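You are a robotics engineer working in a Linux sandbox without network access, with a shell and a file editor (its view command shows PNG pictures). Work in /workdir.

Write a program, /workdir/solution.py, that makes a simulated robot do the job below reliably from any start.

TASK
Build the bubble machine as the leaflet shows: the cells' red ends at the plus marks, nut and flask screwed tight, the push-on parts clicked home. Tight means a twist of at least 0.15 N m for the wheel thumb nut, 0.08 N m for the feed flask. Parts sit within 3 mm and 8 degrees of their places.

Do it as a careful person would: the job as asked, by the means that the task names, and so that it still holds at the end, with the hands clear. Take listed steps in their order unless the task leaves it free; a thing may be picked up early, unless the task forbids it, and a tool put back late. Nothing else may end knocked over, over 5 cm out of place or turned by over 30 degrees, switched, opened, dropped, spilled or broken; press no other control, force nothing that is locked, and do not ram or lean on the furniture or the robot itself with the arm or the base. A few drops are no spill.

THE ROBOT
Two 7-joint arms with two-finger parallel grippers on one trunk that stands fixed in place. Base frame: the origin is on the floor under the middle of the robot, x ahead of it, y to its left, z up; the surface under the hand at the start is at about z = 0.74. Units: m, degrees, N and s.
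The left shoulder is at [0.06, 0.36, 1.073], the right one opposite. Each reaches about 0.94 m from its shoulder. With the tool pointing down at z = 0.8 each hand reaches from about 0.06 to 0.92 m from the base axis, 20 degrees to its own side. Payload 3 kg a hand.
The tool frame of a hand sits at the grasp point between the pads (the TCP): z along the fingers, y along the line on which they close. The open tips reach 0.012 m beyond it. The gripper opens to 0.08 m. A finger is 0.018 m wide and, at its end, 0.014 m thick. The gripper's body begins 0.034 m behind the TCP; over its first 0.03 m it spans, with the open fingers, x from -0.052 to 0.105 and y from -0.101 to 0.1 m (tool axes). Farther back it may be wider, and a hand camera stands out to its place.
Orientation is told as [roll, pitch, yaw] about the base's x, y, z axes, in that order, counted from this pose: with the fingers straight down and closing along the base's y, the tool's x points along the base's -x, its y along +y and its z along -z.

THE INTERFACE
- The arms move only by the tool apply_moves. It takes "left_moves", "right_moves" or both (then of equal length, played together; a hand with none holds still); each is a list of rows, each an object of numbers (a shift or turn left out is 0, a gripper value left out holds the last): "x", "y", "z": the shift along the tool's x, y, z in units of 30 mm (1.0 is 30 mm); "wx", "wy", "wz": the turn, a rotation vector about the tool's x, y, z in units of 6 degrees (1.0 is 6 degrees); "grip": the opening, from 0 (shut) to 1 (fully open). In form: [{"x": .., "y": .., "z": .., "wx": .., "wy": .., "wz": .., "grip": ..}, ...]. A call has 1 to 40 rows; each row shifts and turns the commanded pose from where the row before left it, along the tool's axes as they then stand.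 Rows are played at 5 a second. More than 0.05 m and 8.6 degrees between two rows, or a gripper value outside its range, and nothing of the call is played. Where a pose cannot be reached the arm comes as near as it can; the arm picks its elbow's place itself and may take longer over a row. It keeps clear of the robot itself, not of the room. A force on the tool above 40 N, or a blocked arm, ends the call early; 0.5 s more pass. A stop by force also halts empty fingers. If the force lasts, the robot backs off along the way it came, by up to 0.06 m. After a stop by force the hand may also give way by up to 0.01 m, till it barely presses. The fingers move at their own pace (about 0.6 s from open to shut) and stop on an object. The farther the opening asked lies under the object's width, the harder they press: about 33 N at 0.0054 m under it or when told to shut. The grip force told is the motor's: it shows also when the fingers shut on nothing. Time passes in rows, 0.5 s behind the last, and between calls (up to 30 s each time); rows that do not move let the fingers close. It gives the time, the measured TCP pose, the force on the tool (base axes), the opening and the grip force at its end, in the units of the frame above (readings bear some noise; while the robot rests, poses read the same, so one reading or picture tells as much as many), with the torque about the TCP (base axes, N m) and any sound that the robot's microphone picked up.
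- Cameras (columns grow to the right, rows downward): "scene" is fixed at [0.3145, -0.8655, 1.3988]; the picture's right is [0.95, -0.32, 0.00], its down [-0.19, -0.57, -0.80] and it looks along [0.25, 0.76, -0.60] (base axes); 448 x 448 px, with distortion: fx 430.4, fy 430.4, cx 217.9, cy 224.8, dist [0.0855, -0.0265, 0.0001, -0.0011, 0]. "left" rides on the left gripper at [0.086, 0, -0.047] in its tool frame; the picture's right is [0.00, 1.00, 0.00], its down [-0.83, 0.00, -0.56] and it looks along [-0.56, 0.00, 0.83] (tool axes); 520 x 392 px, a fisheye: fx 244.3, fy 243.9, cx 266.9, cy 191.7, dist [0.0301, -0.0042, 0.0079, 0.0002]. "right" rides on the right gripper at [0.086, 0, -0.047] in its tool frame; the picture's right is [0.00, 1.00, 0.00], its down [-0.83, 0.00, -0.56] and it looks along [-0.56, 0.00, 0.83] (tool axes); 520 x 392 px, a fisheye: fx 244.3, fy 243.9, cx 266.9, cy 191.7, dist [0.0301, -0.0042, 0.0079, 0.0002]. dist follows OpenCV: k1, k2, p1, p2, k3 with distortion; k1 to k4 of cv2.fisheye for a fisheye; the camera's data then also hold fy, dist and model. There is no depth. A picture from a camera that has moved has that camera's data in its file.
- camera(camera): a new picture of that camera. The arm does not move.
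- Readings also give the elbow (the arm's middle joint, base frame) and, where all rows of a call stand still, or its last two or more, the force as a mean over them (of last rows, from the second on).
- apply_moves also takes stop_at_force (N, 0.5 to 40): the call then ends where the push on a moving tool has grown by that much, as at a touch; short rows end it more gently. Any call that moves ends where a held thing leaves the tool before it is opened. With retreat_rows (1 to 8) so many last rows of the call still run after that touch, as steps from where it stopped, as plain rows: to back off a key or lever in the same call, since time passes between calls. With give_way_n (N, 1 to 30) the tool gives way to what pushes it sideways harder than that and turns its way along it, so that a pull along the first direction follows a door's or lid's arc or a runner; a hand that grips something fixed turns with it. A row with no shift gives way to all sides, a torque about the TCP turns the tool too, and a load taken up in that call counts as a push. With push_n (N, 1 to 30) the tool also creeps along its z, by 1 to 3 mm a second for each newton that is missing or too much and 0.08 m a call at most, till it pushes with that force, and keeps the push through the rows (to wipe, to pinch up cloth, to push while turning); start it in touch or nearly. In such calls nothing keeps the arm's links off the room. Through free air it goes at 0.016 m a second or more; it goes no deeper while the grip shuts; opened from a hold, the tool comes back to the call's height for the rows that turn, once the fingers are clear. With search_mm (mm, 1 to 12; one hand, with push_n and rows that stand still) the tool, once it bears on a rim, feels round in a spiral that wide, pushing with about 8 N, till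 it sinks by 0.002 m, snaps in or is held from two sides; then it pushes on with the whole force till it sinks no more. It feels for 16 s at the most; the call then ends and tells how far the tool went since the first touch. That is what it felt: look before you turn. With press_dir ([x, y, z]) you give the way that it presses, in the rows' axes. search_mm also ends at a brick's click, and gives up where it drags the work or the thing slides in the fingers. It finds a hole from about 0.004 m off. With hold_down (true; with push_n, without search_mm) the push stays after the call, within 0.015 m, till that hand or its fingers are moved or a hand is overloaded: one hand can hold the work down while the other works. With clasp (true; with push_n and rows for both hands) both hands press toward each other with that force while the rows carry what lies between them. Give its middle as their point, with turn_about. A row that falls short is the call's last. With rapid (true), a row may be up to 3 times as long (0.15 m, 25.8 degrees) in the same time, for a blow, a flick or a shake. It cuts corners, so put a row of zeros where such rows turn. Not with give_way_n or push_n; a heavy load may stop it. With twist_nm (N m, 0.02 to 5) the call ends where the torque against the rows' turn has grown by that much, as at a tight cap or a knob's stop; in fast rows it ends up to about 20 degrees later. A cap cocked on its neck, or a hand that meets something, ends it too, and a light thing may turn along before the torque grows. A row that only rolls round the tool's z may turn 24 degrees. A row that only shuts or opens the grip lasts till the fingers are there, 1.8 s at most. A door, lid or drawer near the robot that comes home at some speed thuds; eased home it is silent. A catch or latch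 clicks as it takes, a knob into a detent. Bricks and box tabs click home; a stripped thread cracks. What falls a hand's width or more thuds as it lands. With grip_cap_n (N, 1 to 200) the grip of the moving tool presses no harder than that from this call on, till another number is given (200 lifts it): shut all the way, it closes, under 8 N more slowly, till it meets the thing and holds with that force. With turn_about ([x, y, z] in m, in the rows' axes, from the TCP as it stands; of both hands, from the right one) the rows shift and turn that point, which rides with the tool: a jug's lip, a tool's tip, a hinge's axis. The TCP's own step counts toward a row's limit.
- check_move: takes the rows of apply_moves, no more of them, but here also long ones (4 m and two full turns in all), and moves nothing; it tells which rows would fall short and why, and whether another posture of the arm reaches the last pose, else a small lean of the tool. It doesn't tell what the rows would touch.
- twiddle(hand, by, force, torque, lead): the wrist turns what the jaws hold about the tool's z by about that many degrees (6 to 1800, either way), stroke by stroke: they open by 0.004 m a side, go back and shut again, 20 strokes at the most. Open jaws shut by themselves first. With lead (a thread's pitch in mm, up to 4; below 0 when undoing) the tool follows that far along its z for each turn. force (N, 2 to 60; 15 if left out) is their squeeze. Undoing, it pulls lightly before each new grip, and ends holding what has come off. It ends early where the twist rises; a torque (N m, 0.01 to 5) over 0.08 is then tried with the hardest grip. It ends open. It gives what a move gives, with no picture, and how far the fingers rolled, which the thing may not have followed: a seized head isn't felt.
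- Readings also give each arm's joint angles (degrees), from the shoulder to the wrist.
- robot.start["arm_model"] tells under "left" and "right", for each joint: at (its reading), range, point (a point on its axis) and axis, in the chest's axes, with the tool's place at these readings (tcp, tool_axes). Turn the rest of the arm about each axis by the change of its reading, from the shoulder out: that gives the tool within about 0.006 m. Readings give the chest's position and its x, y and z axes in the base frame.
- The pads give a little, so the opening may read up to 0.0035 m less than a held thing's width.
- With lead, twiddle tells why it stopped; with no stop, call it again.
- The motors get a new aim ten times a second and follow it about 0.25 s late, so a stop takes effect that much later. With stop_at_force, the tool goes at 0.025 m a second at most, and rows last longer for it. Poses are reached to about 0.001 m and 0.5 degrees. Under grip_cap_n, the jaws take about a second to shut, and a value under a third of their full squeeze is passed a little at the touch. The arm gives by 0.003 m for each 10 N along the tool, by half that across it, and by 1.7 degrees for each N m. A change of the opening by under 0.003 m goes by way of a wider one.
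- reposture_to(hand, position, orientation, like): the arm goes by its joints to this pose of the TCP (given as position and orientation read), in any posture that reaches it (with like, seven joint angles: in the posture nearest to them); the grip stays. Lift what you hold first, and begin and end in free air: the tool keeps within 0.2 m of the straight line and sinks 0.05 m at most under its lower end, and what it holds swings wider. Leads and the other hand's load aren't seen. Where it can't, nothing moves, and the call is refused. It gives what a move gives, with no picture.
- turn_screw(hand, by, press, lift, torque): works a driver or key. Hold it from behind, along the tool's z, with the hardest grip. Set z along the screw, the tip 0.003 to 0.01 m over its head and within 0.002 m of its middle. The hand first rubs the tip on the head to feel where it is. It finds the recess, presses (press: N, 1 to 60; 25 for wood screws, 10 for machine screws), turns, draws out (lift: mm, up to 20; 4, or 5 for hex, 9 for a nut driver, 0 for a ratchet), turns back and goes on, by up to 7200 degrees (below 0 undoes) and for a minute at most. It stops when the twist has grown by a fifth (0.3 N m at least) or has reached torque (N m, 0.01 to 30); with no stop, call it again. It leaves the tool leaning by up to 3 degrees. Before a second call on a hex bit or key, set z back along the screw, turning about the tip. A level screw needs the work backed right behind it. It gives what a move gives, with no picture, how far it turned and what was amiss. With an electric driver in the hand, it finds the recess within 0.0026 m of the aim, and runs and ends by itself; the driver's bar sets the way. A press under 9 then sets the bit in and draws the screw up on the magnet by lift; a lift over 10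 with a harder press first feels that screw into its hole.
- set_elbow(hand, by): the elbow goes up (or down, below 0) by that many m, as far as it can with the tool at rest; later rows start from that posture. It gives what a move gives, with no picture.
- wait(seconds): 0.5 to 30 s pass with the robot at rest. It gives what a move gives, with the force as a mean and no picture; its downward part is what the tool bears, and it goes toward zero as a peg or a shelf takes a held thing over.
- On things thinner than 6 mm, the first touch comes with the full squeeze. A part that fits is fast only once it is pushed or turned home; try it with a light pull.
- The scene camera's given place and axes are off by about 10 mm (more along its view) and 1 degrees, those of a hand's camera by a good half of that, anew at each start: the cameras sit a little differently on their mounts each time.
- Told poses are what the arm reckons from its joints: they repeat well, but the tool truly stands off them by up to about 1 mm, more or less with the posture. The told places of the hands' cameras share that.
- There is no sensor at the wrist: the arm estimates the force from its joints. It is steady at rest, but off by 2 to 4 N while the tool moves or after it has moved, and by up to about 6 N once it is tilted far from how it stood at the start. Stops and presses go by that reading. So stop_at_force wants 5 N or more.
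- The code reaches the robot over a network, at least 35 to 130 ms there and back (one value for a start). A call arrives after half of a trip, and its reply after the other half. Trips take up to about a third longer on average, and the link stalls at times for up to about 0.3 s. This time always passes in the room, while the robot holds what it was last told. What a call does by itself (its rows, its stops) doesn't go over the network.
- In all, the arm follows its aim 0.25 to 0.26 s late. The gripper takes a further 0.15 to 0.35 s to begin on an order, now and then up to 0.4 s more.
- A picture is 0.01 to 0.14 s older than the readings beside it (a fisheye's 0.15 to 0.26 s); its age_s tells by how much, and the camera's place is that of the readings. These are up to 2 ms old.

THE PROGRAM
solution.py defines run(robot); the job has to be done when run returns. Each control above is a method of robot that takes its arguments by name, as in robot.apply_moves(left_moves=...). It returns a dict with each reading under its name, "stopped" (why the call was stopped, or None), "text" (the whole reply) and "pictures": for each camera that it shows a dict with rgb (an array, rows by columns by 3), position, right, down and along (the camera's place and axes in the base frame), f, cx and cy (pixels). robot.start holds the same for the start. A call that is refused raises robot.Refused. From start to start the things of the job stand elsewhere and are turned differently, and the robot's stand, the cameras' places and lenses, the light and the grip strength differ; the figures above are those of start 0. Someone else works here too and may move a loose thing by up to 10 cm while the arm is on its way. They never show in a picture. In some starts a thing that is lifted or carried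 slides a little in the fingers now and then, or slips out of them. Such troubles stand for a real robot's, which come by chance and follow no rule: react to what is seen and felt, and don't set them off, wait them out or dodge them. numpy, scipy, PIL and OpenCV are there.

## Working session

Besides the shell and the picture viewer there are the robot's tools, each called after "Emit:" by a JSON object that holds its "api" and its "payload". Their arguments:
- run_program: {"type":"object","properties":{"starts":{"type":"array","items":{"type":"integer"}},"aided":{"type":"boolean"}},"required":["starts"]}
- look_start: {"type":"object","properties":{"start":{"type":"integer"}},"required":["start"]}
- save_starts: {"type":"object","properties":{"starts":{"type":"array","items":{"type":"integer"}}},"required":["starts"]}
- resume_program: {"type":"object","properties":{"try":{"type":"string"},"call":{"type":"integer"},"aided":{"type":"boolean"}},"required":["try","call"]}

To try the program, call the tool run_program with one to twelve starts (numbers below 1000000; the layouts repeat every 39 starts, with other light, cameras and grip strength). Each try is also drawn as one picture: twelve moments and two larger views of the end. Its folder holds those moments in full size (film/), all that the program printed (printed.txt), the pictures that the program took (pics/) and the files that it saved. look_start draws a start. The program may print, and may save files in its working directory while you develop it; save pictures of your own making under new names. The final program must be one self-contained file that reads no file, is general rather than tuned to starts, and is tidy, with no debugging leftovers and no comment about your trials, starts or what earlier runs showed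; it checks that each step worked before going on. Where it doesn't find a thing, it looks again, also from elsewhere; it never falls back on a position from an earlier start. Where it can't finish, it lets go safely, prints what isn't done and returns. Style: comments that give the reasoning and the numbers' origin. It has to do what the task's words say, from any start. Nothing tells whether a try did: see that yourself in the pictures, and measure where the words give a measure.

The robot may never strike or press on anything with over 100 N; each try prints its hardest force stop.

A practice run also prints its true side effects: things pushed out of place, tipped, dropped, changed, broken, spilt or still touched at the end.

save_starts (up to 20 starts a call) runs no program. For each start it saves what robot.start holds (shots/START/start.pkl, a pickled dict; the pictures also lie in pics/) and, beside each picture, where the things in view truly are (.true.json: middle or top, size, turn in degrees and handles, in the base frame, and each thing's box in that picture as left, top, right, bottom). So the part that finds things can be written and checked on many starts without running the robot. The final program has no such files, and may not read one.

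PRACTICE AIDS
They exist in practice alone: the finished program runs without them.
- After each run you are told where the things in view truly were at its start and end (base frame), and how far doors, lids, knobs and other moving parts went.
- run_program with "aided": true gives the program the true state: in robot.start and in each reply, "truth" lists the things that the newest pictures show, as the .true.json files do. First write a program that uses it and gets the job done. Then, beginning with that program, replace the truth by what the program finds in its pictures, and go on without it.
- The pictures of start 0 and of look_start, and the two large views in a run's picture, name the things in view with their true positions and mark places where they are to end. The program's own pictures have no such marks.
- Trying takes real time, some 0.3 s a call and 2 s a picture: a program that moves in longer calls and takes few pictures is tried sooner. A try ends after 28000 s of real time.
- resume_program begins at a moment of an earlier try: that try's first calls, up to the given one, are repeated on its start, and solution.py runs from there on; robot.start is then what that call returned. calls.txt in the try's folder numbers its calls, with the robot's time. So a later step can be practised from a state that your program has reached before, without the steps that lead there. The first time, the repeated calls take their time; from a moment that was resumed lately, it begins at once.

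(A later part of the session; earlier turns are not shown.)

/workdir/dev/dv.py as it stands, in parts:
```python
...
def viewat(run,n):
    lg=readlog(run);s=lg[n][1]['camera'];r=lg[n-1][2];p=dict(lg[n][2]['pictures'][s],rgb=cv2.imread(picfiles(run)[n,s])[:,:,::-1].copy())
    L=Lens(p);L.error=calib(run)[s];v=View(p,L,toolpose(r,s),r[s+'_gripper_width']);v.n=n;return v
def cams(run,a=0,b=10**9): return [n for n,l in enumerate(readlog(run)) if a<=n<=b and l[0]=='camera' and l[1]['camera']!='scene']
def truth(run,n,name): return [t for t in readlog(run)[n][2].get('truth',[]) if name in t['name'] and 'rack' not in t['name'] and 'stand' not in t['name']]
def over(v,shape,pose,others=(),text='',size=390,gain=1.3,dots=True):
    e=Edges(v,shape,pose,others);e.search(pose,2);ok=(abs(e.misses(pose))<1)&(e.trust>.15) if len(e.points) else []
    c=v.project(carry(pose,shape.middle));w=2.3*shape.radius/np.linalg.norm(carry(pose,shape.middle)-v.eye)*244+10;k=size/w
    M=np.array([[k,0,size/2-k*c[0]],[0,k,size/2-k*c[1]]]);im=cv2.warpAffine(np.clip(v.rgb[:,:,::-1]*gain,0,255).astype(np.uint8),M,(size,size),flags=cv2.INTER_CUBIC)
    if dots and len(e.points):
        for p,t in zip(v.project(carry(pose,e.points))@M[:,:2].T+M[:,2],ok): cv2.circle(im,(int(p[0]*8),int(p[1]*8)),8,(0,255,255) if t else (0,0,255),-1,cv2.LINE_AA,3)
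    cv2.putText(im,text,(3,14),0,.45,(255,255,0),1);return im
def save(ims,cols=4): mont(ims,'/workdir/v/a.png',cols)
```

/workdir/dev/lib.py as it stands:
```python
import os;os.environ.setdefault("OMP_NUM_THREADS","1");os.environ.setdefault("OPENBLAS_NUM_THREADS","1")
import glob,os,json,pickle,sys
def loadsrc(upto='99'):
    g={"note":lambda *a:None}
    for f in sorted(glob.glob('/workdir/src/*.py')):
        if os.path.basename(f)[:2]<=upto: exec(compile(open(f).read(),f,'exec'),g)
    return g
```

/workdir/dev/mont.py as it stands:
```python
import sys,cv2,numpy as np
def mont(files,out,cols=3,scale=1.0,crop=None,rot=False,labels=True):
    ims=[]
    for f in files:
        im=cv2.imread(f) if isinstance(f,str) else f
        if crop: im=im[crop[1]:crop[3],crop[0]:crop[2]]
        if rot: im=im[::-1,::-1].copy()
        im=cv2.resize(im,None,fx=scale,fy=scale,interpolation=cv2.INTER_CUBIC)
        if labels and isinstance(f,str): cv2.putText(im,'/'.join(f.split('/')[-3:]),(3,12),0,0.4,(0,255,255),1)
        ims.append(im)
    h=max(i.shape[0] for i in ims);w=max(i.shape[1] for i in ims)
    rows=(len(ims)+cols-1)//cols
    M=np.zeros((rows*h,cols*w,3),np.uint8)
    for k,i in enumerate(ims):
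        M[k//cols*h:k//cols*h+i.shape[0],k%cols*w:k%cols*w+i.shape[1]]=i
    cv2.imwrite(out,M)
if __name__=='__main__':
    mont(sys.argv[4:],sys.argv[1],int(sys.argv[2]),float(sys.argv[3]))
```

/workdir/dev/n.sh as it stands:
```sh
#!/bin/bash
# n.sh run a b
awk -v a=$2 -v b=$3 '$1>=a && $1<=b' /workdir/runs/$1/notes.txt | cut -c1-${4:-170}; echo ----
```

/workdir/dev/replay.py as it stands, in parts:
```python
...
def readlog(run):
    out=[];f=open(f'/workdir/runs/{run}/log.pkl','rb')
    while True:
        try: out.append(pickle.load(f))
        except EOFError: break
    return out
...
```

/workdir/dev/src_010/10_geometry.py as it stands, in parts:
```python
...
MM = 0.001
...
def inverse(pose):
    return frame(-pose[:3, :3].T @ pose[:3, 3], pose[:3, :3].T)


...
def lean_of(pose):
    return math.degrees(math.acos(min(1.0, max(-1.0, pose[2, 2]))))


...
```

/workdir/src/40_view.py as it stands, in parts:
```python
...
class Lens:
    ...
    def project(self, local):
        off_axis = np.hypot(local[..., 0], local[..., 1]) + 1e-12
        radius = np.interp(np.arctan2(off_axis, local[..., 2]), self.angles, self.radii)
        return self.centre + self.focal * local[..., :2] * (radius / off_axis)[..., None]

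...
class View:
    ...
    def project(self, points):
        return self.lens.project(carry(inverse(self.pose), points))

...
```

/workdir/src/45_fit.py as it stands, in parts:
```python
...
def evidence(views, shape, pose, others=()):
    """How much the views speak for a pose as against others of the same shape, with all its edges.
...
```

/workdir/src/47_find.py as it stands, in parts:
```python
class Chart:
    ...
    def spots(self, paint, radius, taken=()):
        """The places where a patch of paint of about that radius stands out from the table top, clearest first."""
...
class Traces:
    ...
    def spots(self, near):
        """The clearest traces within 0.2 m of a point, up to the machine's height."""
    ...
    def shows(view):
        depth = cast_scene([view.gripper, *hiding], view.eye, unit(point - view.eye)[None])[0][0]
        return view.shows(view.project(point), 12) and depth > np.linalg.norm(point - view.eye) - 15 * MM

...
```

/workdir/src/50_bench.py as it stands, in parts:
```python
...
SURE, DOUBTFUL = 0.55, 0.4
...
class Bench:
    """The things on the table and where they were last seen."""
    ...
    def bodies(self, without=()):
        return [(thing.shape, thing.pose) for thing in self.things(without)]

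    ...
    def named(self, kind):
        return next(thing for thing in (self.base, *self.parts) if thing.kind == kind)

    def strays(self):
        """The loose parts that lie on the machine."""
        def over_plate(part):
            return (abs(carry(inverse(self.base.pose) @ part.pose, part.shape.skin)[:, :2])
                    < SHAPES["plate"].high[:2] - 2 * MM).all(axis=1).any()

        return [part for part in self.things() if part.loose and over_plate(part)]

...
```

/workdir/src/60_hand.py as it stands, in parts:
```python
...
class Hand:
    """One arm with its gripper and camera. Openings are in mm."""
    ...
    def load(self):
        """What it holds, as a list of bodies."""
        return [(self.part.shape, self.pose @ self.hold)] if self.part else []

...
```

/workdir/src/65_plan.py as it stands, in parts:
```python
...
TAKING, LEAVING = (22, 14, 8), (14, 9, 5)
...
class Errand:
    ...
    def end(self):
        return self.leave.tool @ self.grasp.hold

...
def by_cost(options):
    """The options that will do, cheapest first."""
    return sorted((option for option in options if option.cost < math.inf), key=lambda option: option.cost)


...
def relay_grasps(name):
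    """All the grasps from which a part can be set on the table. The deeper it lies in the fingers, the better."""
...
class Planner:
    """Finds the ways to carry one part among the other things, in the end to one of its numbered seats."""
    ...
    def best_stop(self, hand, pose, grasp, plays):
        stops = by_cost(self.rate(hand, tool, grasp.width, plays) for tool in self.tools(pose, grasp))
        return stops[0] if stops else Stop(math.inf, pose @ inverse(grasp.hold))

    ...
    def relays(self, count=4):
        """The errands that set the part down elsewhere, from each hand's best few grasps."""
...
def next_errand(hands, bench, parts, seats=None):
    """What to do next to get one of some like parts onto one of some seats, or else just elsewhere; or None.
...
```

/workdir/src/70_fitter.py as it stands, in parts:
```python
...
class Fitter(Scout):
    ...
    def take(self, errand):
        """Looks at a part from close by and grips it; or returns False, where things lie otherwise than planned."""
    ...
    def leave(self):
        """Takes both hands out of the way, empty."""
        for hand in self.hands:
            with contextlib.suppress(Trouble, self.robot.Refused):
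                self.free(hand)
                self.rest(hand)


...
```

```bash
cd /workdir/runs; for r in 011_*; do grep -h " short " $r/notes.txt | head -4 | sed "s/^/$r /" | cut -c5-420; done; cat ../dev/show.py
```

```text
start10 127   short 42.50 left hand out of reach, approached as far as the arm can: row 1 (row 1: joint 5 at its end (1 is at the shoulder); short by 0.007 m and 0.0 degrees) [-76.1 76.7 71.4 138.2 -163.7 46.0 -87.1]
start10 130   short 41.20 left hand out of reach, approached as far as the arm can: row 1 (row 1: joint 5 at its end (1 is at the shoulder); short by 0.005 m and 0.0 degrees) [-76.2 77.2 71.3 138.2 -163.9 46.2 -87.5]
start12 423   short 13.21 right hand out of reach, approached as far as the arm can: row 1 (row 1: joint 6 at its end (1 is at the shoulder); short by 0.016 m and 1.0 degrees) [2.6 41.5 27.0 126.2 -2.8 -32.2 -21.3]
start12 425   short 10.90 right hand out of reach, approached as far as the arm can: row 1 (row 1: joint 6 at its end (1 is at the shoulder); short by 0.011 m and 0.0 degrees) [2.9 42.0 26.7 125.9 -2.7 -32.4 -21.4]
start13 209   short 62.29 right hand out of reach, approached as far as the arm can: row 2 (row 2: joint 5 at its end (1 is at the shoulder); short by 0.003 m and 0.0 degrees) [105.8 -64.0 -107.6 164.0 -163.4 48.1 -81.6]
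start13 212   short 63.19 right hand out of reach, approached as far as the arm can: row 2 (row 2: joint 5 at its end (1 is at the shoulder); short by 0.016 m and 0.0 degrees) [107.4 -60.4 -106.5 163.6 -163.9 47.5 -76.8]
start15 484   short 80.00 right hand out of reach, approached as far as the arm can: row 25 (row 25: joint 1 at its end (1 is at the shoulder); short by 0.005 m and 1.0 degrees) [163.7 -94.4 -90.2 98.0 -129.8 103.4 -72.3]
start15 486   short 80.05 right hand out of reach, approached as far as the arm can: row 2 (row 2: joint 1, 2 at its end (1 is at the shoulder); short by 0.007 m and 1.0 degrees) [163.7 -94.6 -90.0 98.0 -130.0 103.6 -72.4]
start17 188   short 10.76 left hand out of reach, approached as far as the arm can: row 4 (row 4: joint 6 at its end (1 is at the shoulder); short by 0.005 m and 0.0 degrees) [-25.2 41.8 36.1 138.2 -1.3 -32.9 -33.6]
start17 191   short 17.28 left hand out of reach, approached as far as the arm can: row 3 (row 3: joint 6 at its end (1 is at the shoulder); short by 0.006 m and 0.0 degrees) [-26.3 41.2 37.6 138.6 -0.1 -32.6 -34.6]
start2 411   short 44.11 right hand out of reach, approached as far as the arm can: row 13 (row 13: joint 5, 6 at its end (1 is at the shoulder); short by 0.004 m and 6.0 degrees) [-50.8 32.1 29.5 97.1 164.3 -32.6 -187.2]
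start2 412   short 44.16 right hand out of reach, approached as far as the arm can: row 1 (row 1: joint 5, 6 at its end (1 is at the shoulder); short by 0.007 m and 0.0 degrees) [-50.8 32.0 29.7 97.1 164.3 -32.7 -187.2]
start2 413   short 18.27 right hand out of reach, approached as far as the arm can: row 1 (row 1: joint 5, 6 at its end (1 is at the shoulder); short by 0.014 m and 0.0 degrees) [-51.0 31.9 29.8 97.0 164.4 -33.0 -187.2]
start2 414   short 12.18 right hand out of reach, approached as far as the arm can: row 1 (row 1: joint 5, 6 at its end (1 is at the shoulder); short by 0.005 m and 1.0 degrees) [-51.7 30.5 30.5 98.0 164.5 -32.6 -187.2]
start22 186   short 47.47 left hand out of reach, approached as far as the arm can: row 5 (row 5: joint 5 at its end (1 is at the shoulder); short by 0.004 m and 3.0 degrees) [-62.9 54.1 70.5 143.3 -164.0 43.4 -64.1]
start22 188   short 48.07 left hand out of reach, approached as far as the arm can: row 2 (row 2: joint 5 at its end (1 is at the shoulder); short by 0.004 m and 4.0 degrees) [-67.4 64.8 71.9 144.1 -163.3 45.9 -75.7]
start24 157   short 184.05 right hand out of reach, approached as far as the arm can: row 10 (row 10: joint 1, 6 at its end (1 is at the shoulder); short by 0.02 m and 6.0 degrees) [163.3 -34.3 -124.2 118.0 145.6 -32.6 -192.5]
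start24 159   short 184.20 right hand out of reach, approached as far as the arm can: row 2 (row 2: joint 1, 6 at its end (1 is at the shoulder); short by 0.01 m and 3.0 degrees) [163.0 -34.1 -123.8 118.0 145.7 -32.9 -192.5]
start24 225   short 44.24 left hand out of reach, approached as far as the arm can: row 3 (row 3: the arm would meet the other arm; short by 0.015 m and 0.0 degrees) [25.2 35.5 34.6 109.6 -31.8 73.7 -4.5]
start24 227   short 43.14 left hand out of reach, approached as far as the arm can: row 3 (row 3: the arm would meet the other arm; short by 0.015 m and 0.0 degrees) [25.2 35.3 34.4 110.1 -32.0 72.9 -4.8]
start27 316   short 104.56 left hand out of reach, approached as far as the arm can: row 14 (row 14: joint 1 at its end (1 is at the shoulder); short by 0.016 m and 3.0 degrees) [163.7 -85.7 -91.8 111.2 -86.3 124.6 0.7]
start27 318   short 104.58 left hand out of reach, approached as far as the arm can: row 2 (row 2: joint 1 at its end (1 is at the shoulder); short by 0.012 m and 2.0 degrees) [163.7 -85.7 -91.7 111.2 -86.3 124.6 0.7]
start27 462   short 272.86 right hand out of reach, approached as far as the arm can: row 5 (row 5: joint 5, 6 at its end (1 is at the shoulder); short by 0.005 m and 3.0 degrees) | hardest press of base, trunk or arm so far: 43 N | stops so far: 2 [4.6 58.9 36.6 70.2 -163.1 -32.7 104.8]
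start27 463   short 266.18 right hand out of reach, approached as far as the arm can: row 3 (row 3: joint 5, 6 at its end (1 is at the shoulder); short by 0.009 m and 5.0 degrees) | hardest press of base, trunk or arm so far: 43 N | stops so far: 2 [4.8 57.7 36.0 71.9 -163.3 -32.6 104.6]
"""show.py run a b : calls a..b"""
from replay import *
def extra(r): return ' | '.join(l for l in r['text'].split('\n') if l and not l.startswith(('left_','right_','clock','chest')) and 'joints allow' not in l)
def show(run,a,b,names=()):
    lg=readlog(run)
    for n in range(a,b+1):
        name,kw,r=lg[n]
        side='left' if ('left_moves' in kw or kw.get('hand')=='left' or kw.get('camera')=='left') else 'right' if ('right_moves' in kw or kw.get('hand')=='right' or kw.get('camera')=='right') else side if n>a else 'right'
        k={x:(len(v) if x.endswith('moves') else v) for x,v in kw.items()}
        if side+'_position' in r:
            print(n,name,k,'t',r['clock'],np.round(np.array(r[side+'_position'])*1000,1),r[side+'_orientation'],'F',r[side+'_force'],'w',round(r[side+'_gripper_width']*1000,1),r[side+'_grasp_force'],extra(r)[:150])
        else: print(n,name,k)
        if name=='camera':
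            for t in r.get('truth',[]):
                if any(x in t['name'] for x in names): print('      ',t['name'],t['centre'],t['yaw'],t['tilt'])
if __name__=='__main__': show(sys.argv[1],int(sys.argv[2]),int(sys.argv[3]),sys.argv[4:])
```

```bash
cd /workdir/dev; cat > jt.py <<'E'
from replay import *
def extra(r): return ' | '.join(l for l in r['text'].split('\n') if l and not l.startswith(('left_','right_','clock','chest')) and 'joints allow' not in l)
run,side,a,b=sys.argv[1],sys.argv[2],int(sys.argv[3]),int(sys.argv[4])
for n,(name,kw,r) in enumerate(readlog(run)):
    if a<=n<=b and side+'_position' in r and (side+'_moves' in kw or kw.get('hand')==side): print(n,name[:9],len(kw.get(side+'_moves',[])),np.round(np.array(r[side+'_position'])*1000),r[side+'_orientation'],np.round(r[side+'_joint angles']),np.round(np.array(r[side+'_elbow'])*1000),extra(r)[:60])
E
python jt.py 011_start24 right 145 162; echo; python jt.py 011_start2 right 398 412; echo; python jt.py 011_start27 right 446 463; echo; python jt.py 011_start10 left 120 131; python - <<'E'
from replay import *
m=readlog('011_start2')[0][2]['arm_model']
print(m.keys());import pprint;pprint.pprint(m['right'],width=200,compact=True)
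E
```

```text
147 apply_mov 16 [ 436. -174.  869.] [0.0, -29.7, 68.2] [115. -25. -96. 163.  19.  -5. -73.] [ 195. -455. 1355.] 
148 set_elbow 0 [ 436. -173.  869.] [-0.1, -29.9, 68.1] [ 124.  -12.  -95.  155.   80.    7. -120.] [ 170. -375. 1380.] right hand out of reach, approached as far as the arm can: r
149 apply_mov 6 [ 435. -173.  796.] [0.1, -30.2, 68.3] [ 155.  -27. -129.  142.  117.    2. -166.] [ 259. -381. 1331.] 
152 apply_mov 2 [ 437. -170.  787.] [0.0, -30.2, 67.8] [ 158.  -29. -133.  140.  123.    2. -172.] [ 269. -378. 1323.] 
153 apply_mov 10 [ 443. -153.  756.] [0.1, -30.2, 67.8] [ 164.  -36. -139.  133.  139.    1. -192.] [ 303. -375. 1290.] 
154 apply_mov 1 [ 443. -153.  756.] [0.1, -30.2, 67.8] [ 164.  -36. -139.  133.  139.    1. -192.] [ 303. -375. 1290.] 
155 apply_mov 5 [ 443. -153.  780.] [0.1, -30.2, 67.8] [ 159.  -34. -133.  135.  134.   -1. -186.] [ 289. -384. 1305.] 
156 apply_mov 22 [ 460. -110.  877.] [-0.1, -15.7, 71.2] [ 163.  -34. -124.  118.  146.  -33. -192.] [ 287. -357. 1308.] right hand out of reach, approached as far as the arm can: r
157 set_elbow 0 [ 460. -110.  877.] [-0.2, -15.7, 71.2] [ 163.  -34. -124.  118.  146.  -33. -192.] [ 287. -357. 1308.] right hand out of reach, approached as far as the arm can: r
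158 apply_mov 14 [ 460. -110.  879.] [-0.2, -15.7, 71.2] [ 163.  -34. -124.  118.  146.  -33. -192.] [ 286. -357. 1309.] right hand out of reach, approached as far as the arm can: r
159 set_elbow 0 [ 460. -109.  879.] [-0.2, -15.7, 71.2] [ 163.  -34. -124.  118.  146.  -33. -192.] [ 286. -357. 1309.] right hand out of reach, approached as far as the arm can: r
160 apply_mov 28 [ 461. -110.  770.] [-0.1, -15.8, 71.1] [ 163.  -52. -122.  124.  104.  -32. -157.] [ 344. -373. 1234.] stopped in row 25 (right hand): the force on the tool change
161 apply_mov 1 [ 460. -110.  770.] [-0.1, -15.8, 71.2] [ 163.  -52. -122.  124.  104.  -32. -158.] [ 344. -373. 1234.] 
162 apply_mov 5 [ 457. -121.  813.] [-0.2, -15.8, 71.2] [ 158.  -47. -117.  126.  114.  -33. -166.] [ 325. -389. 1261.] 

400 apply_mov 25 [ 432. -171.  869.] [0.3, 29.8, 143.8] [ 79.   2. -49. 153. -65.  28. -54.] [ 134. -306. 1387.] 
401 apply_mov 6 [ 432. -174.  796.] [0.0, 30.1, 143.3] [ 79.  23. -48. 150. -69.  12. -42.] [ 155. -202. 1343.] 
404 apply_mov 2 [ 435. -176.  787.] [0.0, 30.1, 143.4] [ 78.  26. -48. 148. -70.  10. -40.] [ 159. -191. 1334.] 
405 apply_mov 10 [ 449. -187.  756.] [0.0, 30.1, 143.8] [ 77.  36. -49. 144. -76.   2. -32.] [ 173. -151. 1297.] 
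406 apply_mov 1 [ 449. -187.  756.] [0.0, 30.1, 143.8] [ 77.  36. -49. 144. -76.   2. -32.] [ 174. -151. 1297.] 
407 apply_mov 5 [ 449. -186.  781.] [-0.1, 30.1, 143.8] [ 76.  28. -49. 147. -73.   7. -39.] [ 169. -183. 1325.] 
408 apply_mov 39 [ 592. -615.  804.] [-0.3, -38.1, -63.5] [-11.  44.   3. 112.  89. -33. -42.] [ 335. -407. 1243.] 
409 apply_mov 1 [ 592. -615.  804.] [-0.3, -38.0, -63.9] [-11.  44.   3. 112.  90. -33. -42.] [ 335. -407. 1242.] 
410 apply_mov 5 [ 580. -590.  840.] [0.1, -38.0, -63.9] [  2.  38.  -7. 116. 100. -28. -46.] [ 319. -363. 1272.] 
411 apply_mov 27 [ 582. -618.  926.] [-0.5, -23.1, -9.2] [ -51.   32.   30.   97.  164.  -33. -187.] [ 236. -512. 1302.] right hand out of reach, approached as far as the arm can: r
412 apply_mov 17 [ 582. -618.  927.] [-0.5, -23.1, -9.2] [ -51.   32.   30.   97.  164.  -33. -187.] [ 236. -511. 1303.] right hand out of reach, approached as far as the arm can: r

448 apply_mov 18 [ 792. -217.  864.] [0.0, 22.4, -90.3] [-6. 50. 18. 79. 11. 51. 89.] [ 353. -366. 1217.] 
449 apply_mov 6 [ 791. -216.  798.] [0.0, 22.4, -89.8] [-5. 56. 17. 77. 11. 47. 86.] [ 368. -364. 1182.] 
452 apply_mov 5 [ 789. -212.  790.] [0.0, 22.4, -90.3] [-5. 57. 17. 77. 12. 46. 87.] [ 369. -362. 1179.] 
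453 apply_mov 10 [ 789. -199.  757.] [0.2, 22.8, -90.2] [-3. 61. 17. 75. 12. 44. 86.] [ 376. -355. 1156.] 
454 apply_mov 1 [ 789. -199.  757.] [0.2, 22.8, -90.2] [-3. 61. 17. 75. 12. 44. 86.] [ 376. -355. 1156.] 
455 apply_mov 5 [ 790. -199.  782.] [0.2, 22.8, -90.2] [-4. 58. 17. 76. 12. 45. 87.] [ 371. -356. 1172.] 
456 apply_mov 39 [633. 146. 876.] [0.0, -56.5, 68.7] [ 18.  60.  13.  77. -92. -27.  55.] [ 351. -243. 1164.] the right forearm leant on something, up to 21 N | stops so 
457 apply_mov 27 [637. 146. 876.] [-1.1, -56.9, 69.3] [ 15.  60.  17.  78. -93. -25.  53.] [ 356. -253. 1161.] the right forearm leant on something, up to 43 N | hardest p
458 apply_mov 1 [636. 145. 875.] [-1.2, -56.8, 69.3] [ 15.  60.  18.  78. -93. -24.  52.] [ 356. -255. 1161.] the right forearm leant on something, up to 7 N | hardest pr
459 apply_mov 5 [622. 111. 899.] [-1.2, -56.8, 69.4] [  9.  52.  20.  93. -83. -25.  39.] [ 349. -283. 1204.] hardest press of base, trunk or arm so far: 43 N | stops so 
462 apply_mov 27 [598.  83. 897.] [-1.1, -46.5, 81.8] [   5.   59.   37.   70. -163.  -33.  105.] [ 360. -286. 1179.] right hand out of reach, approached as far as the arm can: r
463 apply_mov 24 [592.  80. 896.] [-1.8, -45.3, 83.2] [   5.   58.   36.   72. -163.  -33.  105.] [ 358. -287. 1186.] right hand out of reach, approached as far as the arm can: r

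121 apply_mov 18 [432. 335. 862.] [-0.2, -12.0, 61.8] [ -1.  -4.   4. 162. -34.  19.  97.] [ 123.  356. 1394.] 
124 apply_mov 40 [601. 265. 860.] [0.1, 54.8, -172.7] [  14.   18.   -2.  134. -148.   29.  -17.] [ 230.  322. 1349.] 
125 apply_mov 4 [614. 259. 860.] [0.3, 59.9, 170.4] [ -76.   77.   71.  138. -164.   46.  -87.] [ 213.  645. 1119.] 
126 set_elbow 0 [614. 258. 860.] [0.3, 59.9, 170.3] [ -76.   77.   71.  138. -164.   46.  -87.] [ 213.  645. 1119.] left hand out of reach, approached as far as the arm can: ro
127 apply_mov 5 [614. 260. 861.] [0.3, 59.9, 170.3] [ -76.   77.   71.  138. -164.   46.  -87.] [ 211.  645. 1120.] left hand out of reach, approached as far as the arm can: ro
128 apply_mov 2 [614. 260. 861.] [0.3, 59.9, 170.3] [ -76.   78.   72.  138. -164.   46.  -88.] [ 209.  648. 1113.] 
129 set_elbow 0 [614. 260. 861.] [0.3, 59.9, 170.4] [ -76.   78.   72.  138. -164.   46.  -88.] [ 209.  648. 1113.] left hand out of reach, approached as far as the arm can: ro
130 apply_mov 5 [614. 260. 860.] [0.3, 59.9, 170.4] [ -76.   77.   71.  138. -164.   46.  -88.] [ 211.  646. 1117.] left hand out of reach, approached as far as the arm can: ro
dict_keys(['left', 'right'])
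{'at': [4.53, 3.73, 1.84, 122.71, -0.17, 53.63, 6.37],
 'axis': [[0.0, 0.0, 1.0], [-0.0789, 0.9969, 0.0], [0.0648, 0.0051, 0.9979], [-0.1108, 0.9938, 0.0021], [0.7995, 0.0904, -0.5939], [-0.1126, 0.9936, -0.0003], [-0.001, -0.0004, -1.0]],
 'point': [[0.06, -0.36, 0.0], [0.06, -0.36, 0.0], [0.0805, -0.3584, 0.3153], [0.1623, -0.3492, 0.31], [0.518, -0.3092, 0.1483], [0.518, -0.3092, 0.1483], [0.6053, -0.2994, 0.0412]],
 'range': [[-164.0, 164.0], [-99.0, 99.0], [-164.0, 164.0], [6.0, 174.0], [-164.0, 164.0], [-33.0, 179.0], [-209.0, 119.0]],
 'slides': [False, False, False, False, False, False, False],
 'tcp': [0.6052, -0.2994, -0.0588],
 'tool_axes': [[-1.0, -0.0017, 0.001], [-0.0017, 1.0, -0.0004], [-0.001, -0.0004, -1.0]]}
```

```bash
cd /workdir/dev; ./n.sh 011_start10 165 215 130; ./n.sh 011_start12 202 252 130;  ./n.sh 011_start7 236 285 130; ./n.sh 011_start19 227 274 130; cat > st.py <<'E'
from dv import *
def records(run):
    out=[]
    with open(f'/workdir/runs/{run}/state.pkl','rb') as f:
        while True:
            try: out.append(pickle.load(f))
            except EOFError: return out
records=functools.cache(records)
def bench_of(state,top=None):
    W=Bench();T=[W.base,W.leaflet,*W.parts]
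    for t,(k,pose,last,par,num) in zip(T,state): t.pose,t.last_seen,t.number=pose,last,num
    for t,(k,pose,last,par,num) in zip(T,state):
        if par: t.parent=W.named(par);t.seat=inverse(t.parent.pose)@t.pose
    if top: W.top,W.inside=top
    return W
def hands():
    H=[Hand.__new__(Hand) for _ in 'rl'];H[0].side,H[1].side='right','left';return H
def crop(v,point,half=.035,size=260,gain=1.2,text=''):
    c=v.project(point);w=2*half/np.linalg.norm(point-v.eye)*244;k=size/w
    M=np.array([[k,0,size/2-k*c[0]],[0,k,size/2-k*c[1]]]);im=cv2.warpAffine(np.clip(v.rgb[:,:,::-1]*gain,0,255).astype(np.uint8),M,(size,size),flags=cv2.INTER_CUBIC)
    cv2.putText(im,text,(3,14),0,.45,(255,255,0),1);return im
E
cat > k1.py <<'E'
from st import *
ims=[]
for run,a,b in (('011_start10',175,215),('011_start12',212,252),('011_start7',246,285),('011_start19',236,255),('011_start17',350,390),('011_start22',112,154)):
    C=cams(run,a,b);t=truth(run,C[1],'motor')[0];c=np.array(t['centre'])
    V=[viewat(run,n) for n in C];V=[v for v in V if v.shows(v.project(c),10)];V=V[:2]+sorted(V[2:],key=lambda v:np.linalg.norm(v.eye-c))[:2]
    for v in (V*4)[:4]: ims.append(crop(v,c,size=195,text=f'{run[9:]} {v.n} {t["tilt"]}'))
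save(ims,8)
E
python k1.py
```

```text
165     find arm 366.14 0.73 [794.7 -573.1 748.0] 0.00
165     find arm 226.46 0.62 [794.7 -573.1 748.0] 180.00
165     find arm -175.22 0.58 [795.6 -574.2 752.8] 21.85
165 RESULT arm ready 0 truth None None
165 GYM motor left 52.50 24 -> 104.75 table
168   elbow left 0.27 0.05 0.51
171   hover 0.56 [-0.07 0.42 0.00] 0.00
174   grip 22.80 [29.5] [-0.0 0.7 0.2 2.5 0.0 -4.6]
177   elbow left 0.22 0.05 0.51
185   locate motor 0.46 [527.8 349.7 760.3] 9.99
195     truth [525.0 343.0 752.0] 90 153.00
204   locate motor 0.39 [400.5 156.5 882.6] 88.36
206   elbow left 0.09 0.02 0.24
213   elbow left -0.11 -0.04 0.46
215     truth [525.0 343.0 752.0] 90 153.00
215 RESULT motor lost
215 GYM flask left 52.50 34 -> 109.52 table
----
202 GYM motor right 52.50 24 -> 94.79 table
207   hover 0.67 [0.53 0.38 0.00] 0.00
210   grip 22.60 [33.3] [-0.1 -0.5 -0.0 3.1 -3.5 -1.1]
213   elbow right -0.12 -0.04 0.33
221   locate motor 0.44 [772.2 -312.5 762.0] 34.41
231     truth [772.0 -310.0 752.0] 90 149.00
240   locate motor 0.47 [473.2 -116.4 752.1] 91.22
252     truth [772.0 -310.0 752.0] 90 149.00
252 RESULT motor lost
252 GYM wand right 15.00 14 -> 59.86 table
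----
236   locate wand 0.25
236 GYM motor left 30.00 24 -> 67.40 table
241   hover 0.51 [-0.75 -0.97 0.00] 0.00
244   grip 23.20 [33.4] [-0.5 -0.2 -0.1 3.3 5.2 -5.7]
254   locate motor 0.57 [643.9 741.5 752.0] 90.00
264   elbow left -0.12 -0.05 0.42
267     truth [569.0 528.0 752.0] 90 -95.00
276   locate motor 0.40 [846.4 309.3 756.9] 87.50
285     truth [569.0 528.0 752.0] 90 -95.00
285 RESULT motor lost
285 GYM gearbox left 60.00 18 -> 102.32 table
----
227     find cell 203.18 0.87 [630.3 314.8 746.8] 90.00
227     find cell 54.38 0.40 [622.6 323.1 746.8] 90.00
227     truth [630.0 315.0 747.0] 66 -47.00
227 RESULT cell ready 0 truth 66 [-0.32 0.20 0.24]
227 GYM motor left 45.00 24 -> 102.34 table
231   hover 0.54 [0.67 0.28 0.00] 0.00
234   grip 23.00 [25.7] [0.1 0.0 -0.5 -1.1 1.7 -0.7]
237   elbow left 0.13 0.11 0.24
242   elbow left 0.12 0.04 0.36
247   locate motor 0.69 [838.7 560.2 759.5] 0.00
257     find motor 147.10 0.73 [839.0 560.5 759.5] 0.00
257     find motor -179.50 0.42 [841.6 558.0 761.8] 25.08
257     truth [839.0 560.0 759.0] 0 -144.00
257 motor RELAY left 1.14 0.86 46 38 [839.0 560.5 758.0] [780.0 555.0 758.0] 15.00 15.00 24 0.00 0.00
261   hover 0.56 [-0.87 -0.47 0.00] 0.00
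264   grip 23.40 [25.9] [-0.6 -0.0 1.3 -0.2 -1.7 -0.7]
268   hold 0.74 0.05 0.25 [-0.6 -0.0 -0.0 -0.1 0.6 1.8] 23.40
269   set down [0.43 0.52 0.15]
274 RESULT motor ready 1 truth 0 [1.00 1.00 -0.50]
274 GYM dish left 52.50 52 -> 93.53 base
----
```

View /workdir/v/a.png

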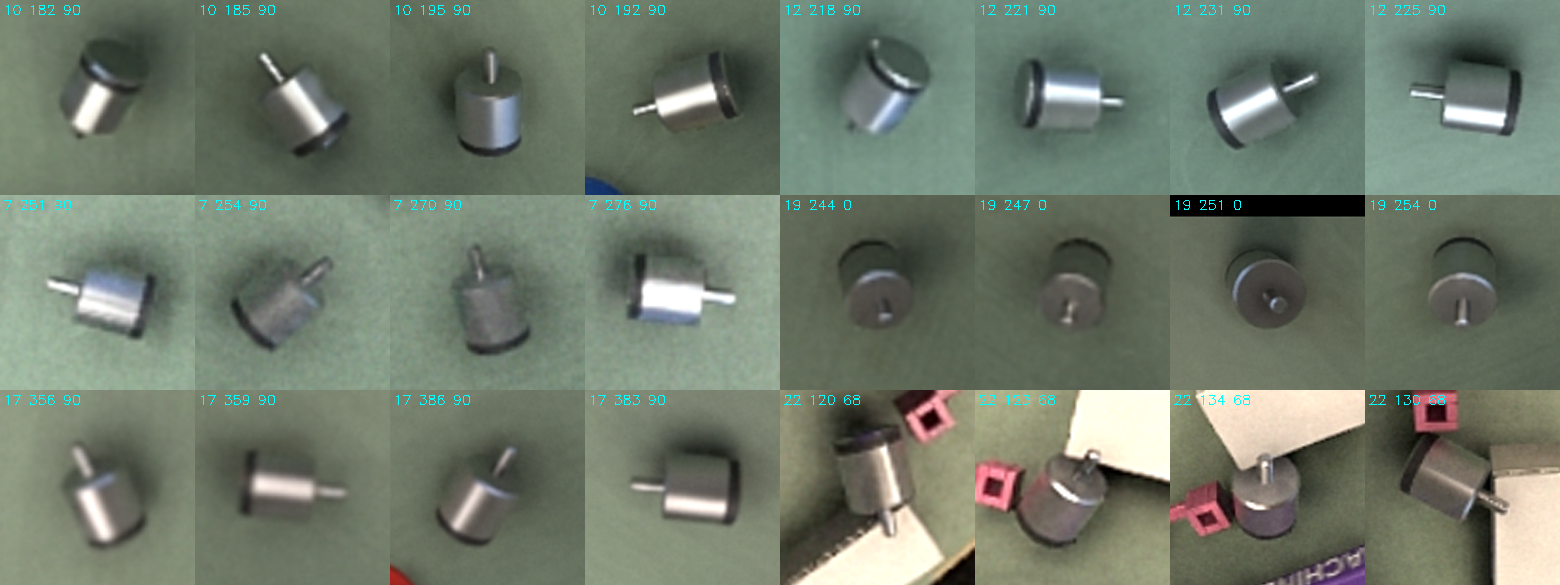

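```bash
cd /workdir/dev; ./n.sh 011_start10 342 369 130; ./n.sh 011_start22 338 372 130;  ./n.sh 011_start5 433 562 150 | grep -v "elbow\|hover\|hold"; ./n.sh 011_start17 543 640 150 | grep -v "elbow\|hold"
```

```text
345   hover 0.80 [-0.64 -0.43 0.00] 1.01
348   grip 12.90 [29.8] [0.7 -0.3 0.2 1.5 1.7 0.2]
351   elbow left 0.12 0.01 0.32
360   locate cell 0.25
369   locate cell 0.25
369 RESULT cell lost
369 GYM hub right 15.00 21.80 -> 63.55 table
----
340   elbow left 0.16 0.06 0.97
343   hover 0.87 [0.00 0.14 0.00] 0.35
346   grip 12.60 [27.6] [0.2 -0.6 0.8 2.7 3.2 5.6]
349   elbow left 0.19 0.01 0.61
354   elbow right -0.15 -0.14 0.64
356   gone wand -0.76
358   elbow right -0.15 -0.13 1.40
360   locate cell 0.25
362   elbow right -0.18 -0.13 0.95
366   elbow right -0.17 -0.15 0.37
370   elbow right -0.15 -0.15 0.10
372   locate cell 0.25
372 RESULT cell lost
----
441   grip 12.50 [30.0] [-0.6 0.6 0.3 -6.7 1.8 -2.6]
455   locate cell 0.77 [479.2 -28.4 767.0] 88.92
468     find cell 163.50 0.75 [479.3 -27.6 766.2] 90.10
468     find cell 50.54 0.54 [490.1 -24.2 766.2] 90.30
468     truth [481.0 -27.0 767.0] 106 -163.00
468 wick RELAY left 0.90 1.59 48 40 [480.0 480.0 780.0] [450.0 510.0 780.0] 15.00 15.00 26 0.00 0.00
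477   grip 25.40 [14.9] [-0.0 0.3 -0.1 1.5 1.7 -1.1]
483   set down [0.81 -0.12 -0.25]
485 gearbox RELAY left 1.83 0.72 40 32 [660.3 246.6 799.0] [600.0 240.0 799.0] 0.00 0.00 18 0.00 0.00
493   grip 17.20 [30.0] [-0.2 -0.1 0.1 -0.0 -1.7 -3.8]
499   set down [0.05 0.22 0.01]
501 flask RELAY right 0.89 0.67 56 48 [450.0 -630.0 782.0] [480.0 -660.0 782.0] 15.00 15.00 34 0.00 0.00
510   grip 33.10 [29.9] [-0.0 -0.0 -0.3 -1.1 1.7 2.3]
516   set down [0.30 0.88 -0.16]
518 duct RELAY left 0.88 0.69 79 71 [720.0 360.0 782.0] [750.0 390.0 782.0] 15.00 15.00 57 0.00 0.00
527   grip 56.60 [29.7] [0.1 -0.1 -0.0 3.4 1.7 -0.3]
532   set down [0.63 0.56 0.34]
534 duct RELAY left 0.88 0.68 79 71 [750.0 390.0 782.0] [720.0 360.0 782.0] 15.00 15.00 57 0.00 0.00
541   grip 56.90 [30.2] [0.5 -0.2 0.7 -0.3 -0.0 5.3]
546   set down [-0.15 -0.60 0.29]
548 duct RELAY left 0.88 0.69 79 71 [720.0 360.0 782.0] [750.0 390.0 782.0] 15.00 15.00 57 0.00 0.00
555   grip 56.90 [30.4] [-0.1 -0.6 -0.1 -0.0 -0.0 -0.1]
560   set down [1.16 0.88 -0.13]
562 RESULT cell gave up
----
546   hover 0.93 [0.11 0.62 0.00] 0.25
549   grip 12.60 [29.0] [0.3 0.1 -0.5 1.4 -1.7 0.6]
562   locate cell 0.82 [532.0 -160.6 748.8] 94.93
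574     find cell 148.34 0.73 [532.2 -160.2 746.8] 90.00
574     find cell 12.98 0.45 [521.1 -160.3 746.8] 90.00
574     truth [533.0 -160.0 747.0] 56 0.00
574 cell RELAY right 8.43 2.34 72 64 [532.2 -162.8 756.4] [507.8 -301.3 756.4] 15.00 15.00 50 90.00 90.00
579   hover 0.81 [0.36 -0.39 0.00] 0.21
581 TROUBLE the fingers met something on their way down to the battery cell
590   locate cell 0.82 [531.6 -160.2 746.8] 90.00
603     find cell 137.34 0.77 [532.2 -160.3 746.8] 90.00
603     find cell 2.88 0.44 [521.0 -160.3 746.8] 90.00
603     truth [533.0 -160.0 747.0] 56 0.00
603 cell RELAY left 9.52 3.18 72 64 [532.2 -162.9 756.4] [600.0 462.4 756.4] 15.00 15.00 50 90.00 90.00
608   hover 0.82 [1.6 0.8 0.0] 0.57
610 TROUBLE the fingers met something on their way down to the battery cell
619   locate cell 0.81 [531.9 -160.2 748.7] 94.87
631     find cell 167.76 0.68 [532.3 -160.2 746.8] 90.00
631     find cell 23.88 0.45 [520.9 -160.2 746.8] 90.00
631     find cell -38.26 0.43 [531.2 -160.2 755.6] 113.43
631     truth [533.0 -160.0 747.0] 56 0.00
631 cell RELAY right 13.52 2.34 72 64 [532.3 -162.8 756.4] [507.8 -301.3 756.4] 15.00 15.00 50 90.00 90.00
636   hover 0.73 [0.60 -0.71 0.00] 0.45
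638 TROUBLE the fingers met something on their way down to the battery cell
----
```

```bash
cd /workdir/dev; cat > k2.py <<'E'
from st import *
"""the identify records of some (run,n): close views with the chosen pose"""
ims=[];A=sys.argv[1:]
for a in A:
    r,n=a.split(':');run='011_start'+r
    rec=min((x for x in records(run) if x[0]=='identify'),key=lambda x:abs(x[1]-int(n)))[2];W=bench_of(rec['state']);t=W.parts[rec['index']]
    V=[viewat(run,k) for k in rec['views']];O=W.bodies([t])
    ok=[p for m,p in rec['finds'] if m>SURE] or [max(rec['finds'],key=lambda f:f[0])[1]];p=max(ok,key=lambda p:evidence(V,t.shape,p,O))
    for v in (V*3)[:3]: ims.append(over(v,t.shape,p,O,f'{a} {t.kind} {lean_of(p):.0f} {max(m for m,_ in rec["finds"]):.2f}',size=260))
save(ims,6)
E
python k2.py 2:203 5:143 17:511 17:542 5:109 24:567 12:488 17:581 5:470 10:512
```

```text
(no output)
```

View /workdir/v/a.png

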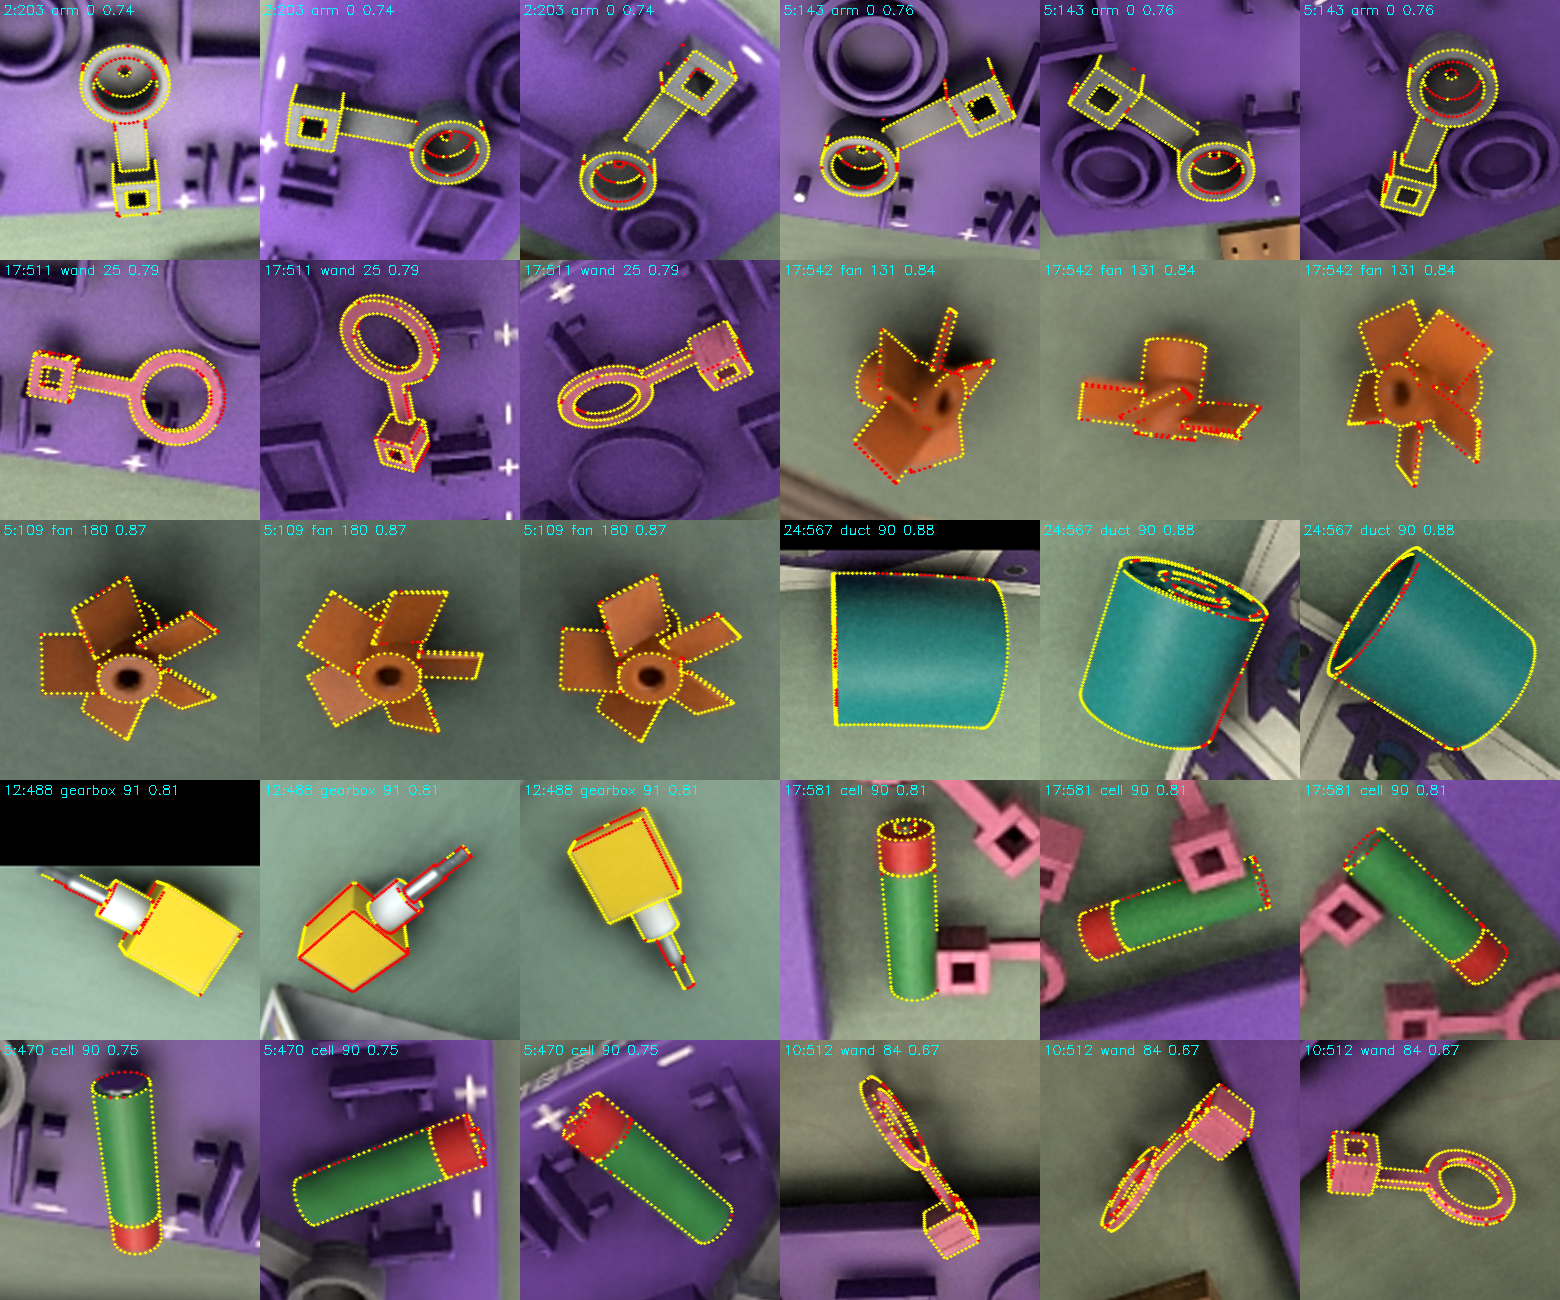

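```bash
cd /workdir/dev; cat > k3.py <<'E'
from st import *
import time
def gymstate(a):
    r,n=a.split(':');run='011_start'+r
    rec=min((x for x in records(run) if x[0]=='gym'),key=lambda x:abs(x[1]-int(n)))[2];W=bench_of(rec['state'],rec['top']);return W,W.parts[rec['index']]
def say(e):
    if e is None: return 'NONE'
    return f'{e.part.kind} {"mount" if e.number is not None else "relay"} {e.hand.side[0]} {e.take.cost:.1f}+{e.leave.cost:.1f} room {e.take.room:.1f} tilt {180-lean_of(e.take.tool):.0f}>{180-lean_of(e.leave.tool):.0f} w{e.grasp.width} tcp{(inverse(e.grasp.hold)[:3,3]/MM).round(0)} lean {lean_of(e.grasp.released):.0f}>{lean_of(e.grasp.rest):.0f} to {e.end[:2,3].round(2)} blk {[b.kind for b in e.take.blockers]} {[b.kind for b in e.leave.blockers]}'
if __name__=='__main__':
  for a in sys.argv[1:]:
    W,p=gymstate(a);H=hands();t=time.time();P=Planner(H,W,p);print(a,p.kind,(p.middle/MM).round(),round(lean_of(p.pose)),'stray',p in W.strays(),'endings',len(P.endings))
    for h in H:
        T=by_cost(P.best_stop(h,p.pose,g,TAKING) for g in relay_grasps(p.kind));print('   ',h.side,'takes',len(T),[(round(s.cost,1),[b.kind for b in s.blockers]) for s in T[:4]],'spots',[(round(c,1),q[:2].round(2).tolist()) for c,q in P.spots(h,2)])
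    for e in by_cost(P.relays())[:2]: print('   ',say(e))
    print('   =>',say(next_errand(H,W,[p],None)),'%.0fs'%(time.time()-t))
E
python k3.py 2:203 5:143 17:511 17:542 5:109 24:567 12:488 17:574 5:468 5:533
```

```text
2:203 arm [559.  27. 766.] 0 stray True endings 2
    right takes 0 [] spots [(np.float64(1.0), [0.54, -0.45]), (np.float64(1.1), [0.78, -0.45])]
    left takes 0 [] spots [(np.float64(0.6), [0.54, 0.3]), (np.float64(0.7), [0.54, 0.36])]
   => NONE 16s
5:143 arm [517.  -2. 767.] 0 stray True endings 2
    right takes 0 [] spots [(np.float64(0.8), [0.75, -0.3]), (np.float64(0.9), [0.75, -0.36])]
    left takes 0 [] spots [(np.float64(0.8), [0.69, 0.38]), (np.float64(0.8), [0.75, 0.34])]
   => NONE 13s
17:511 wand [542. -33. 772.] 25 stray True endings 20
    right takes 0 [] spots [(np.float64(0.5), [0.5, -0.3]), (np.float64(0.9), [0.57, -0.36])]
    left takes 0 [] spots [(np.float64(1.0), [0.74, 0.4]), (np.float64(1.0), [0.69, 0.44])]
   => NONE 4s
17:542 fan [424. 409. 753.] 131 stray False endings 8
    right takes 0 [] spots [(np.float64(1.4), [0.5, -0.29]), (np.float64(1.6), [0.57, -0.36])]
    left takes 0 [] spots [(np.float64(0.2), [0.5, 0.45]), (np.float64(0.3), [0.51, 0.51])]
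   => NONE 1s
5:109 fan [579. 380. 752.] 180 stray False endings 8
    right takes 0 [] spots [(np.float64(1.4), [0.74, -0.3]), (np.float64(1.5), [0.8, -0.32])]
    left takes 0 [] spots [(np.float64(0.1), [0.63, 0.38]), (np.float64(0.1), [0.58, 0.44])]
   => NONE 0s
24:567 duct [768.  39. 769.] 90 stray False endings 2
    right takes 0 [] spots [(np.float64(1.0), [0.64, -0.42]), (np.float64(1.0), [0.69, -0.46])]
    left takes 0 [] spots [(np.float64(1.3), [0.74, 0.68]), (np.float64(1.4), [0.76, 0.62])]
   => NONE 5s
12:488 gearbox [838. 197. 752.] 91 stray False endings 12
    right takes 0 [] spots [(np.float64(1.2), [0.76, -0.33]), (np.float64(1.3), [0.8, -0.4])]
    left takes 0 [] spots [(np.float64(0.1), [0.8, 0.22]), (np.float64(0.2), [0.8, 0.29])]
   => NONE 1s
17:574 cell [ 532. -160.  747.] 90 stray False endings 4
    right takes 3 [(3.9, []), (3.9, []), (3.9, [])] spots [(np.float64(0.3), [0.51, -0.3]), (np.float64(0.4), [0.57, -0.36])]
    left takes 2 [(np.float64(5.0), []), (np.float64(5.0), [])] spots [(np.float64(1.2), [0.74, 0.4]), (np.float64(1.2), [0.64, 0.44])]
    cell relay r 8.4+2.3 room 3.1 tilt 15>15 w50 tcp[-10.  -3.  25.] lean 90>90 to [ 0.5  -0.28] blk [] []
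    cell relay r 8.4+2.5 room 3.1 tilt 15>15 w50 tcp[-10.  -3.  25.] lean 90>90 to [ 0.51 -0.27] blk [] []
   => cell relay r 8.4+2.3 room 3.1 tilt 15>15 w50 tcp[-10.  -3.  25.] lean 90>90 to [ 0.5  -0.28] blk [] [] 6s
5:468 cell [479. -28. 766.] 90 stray True endings 4
    right takes 8 [(11.2, ['arm']), (12.3, ['arm']), (12.3, ['arm']), (12.3, ['arm'])] spots [(np.float64(0.5), [0.54, 0.21]), (np.float64(0.5), [0.48, 0.22])]
    left takes 9 [(np.float64(11.3), ['arm']), (np.float64(12.3), ['arm']), (np.float64(12.3), ['arm']), (np.float64(12.3), ['arm'])] spots [(np.float64(0.5), [0.54, 0.21]), (np.float64(0.5), [0.48, 0.22])]
    cell relay l 14.8+2.5 room 5.2 tilt 0>0 w50 tcp[-8. -0. 25.] lean 90>90 to [0.54 0.24] blk ['arm'] []
    cell relay l 14.8+2.5 room 5.2 tilt 0>0 w50 tcp[-8. -0. 25.] lean 90>90 to [0.51 0.3 ] blk ['arm'] []
   => wick relay l 0.9+1.6 room 45.0 tilt 15>15 w26 tcp[ 0.  0. 40.] lean 0>0 to [0.45 0.51] blk [] [] 26s
5:533 cell [479. -28. 766.] 90 stray True endings 4
    right takes 8 [(11.2, ['arm']), (12.3, ['arm']), (12.3, ['arm']), (12.3, ['arm'])] spots [(np.float64(0.5), [0.46, 0.22]), (np.float64(0.7), [0.72, -0.27])]
    left takes 9 [(np.float64(11.3), ['arm']), (np.float64(12.3), ['arm']), (np.float64(12.3), ['arm']), (np.float64(12.3), ['arm'])] spots [(np.float64(0.5), [0.46, 0.22]), (np.float64(0.6), [0.48, 0.29])]
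    cell relay l 14.8+2.6 room 5.2 tilt 0>0 w50 tcp[-8. -0. 25.] lean 90>90 to [0.48 0.31] blk ['arm'] []
    cell relay l 14.8+2.6 room 5.2 tilt 0>0 w50 tcp[-8. -0. 25.] lean 90>90 to [0.48 0.25] blk ['arm'] []
   => duct relay l 0.9+0.7 room 45.0 tilt 15>15 w57 tcp[ 0.  0. 42.] lean 0>0 to [0.72 0.36] blk [] [] 24s
```

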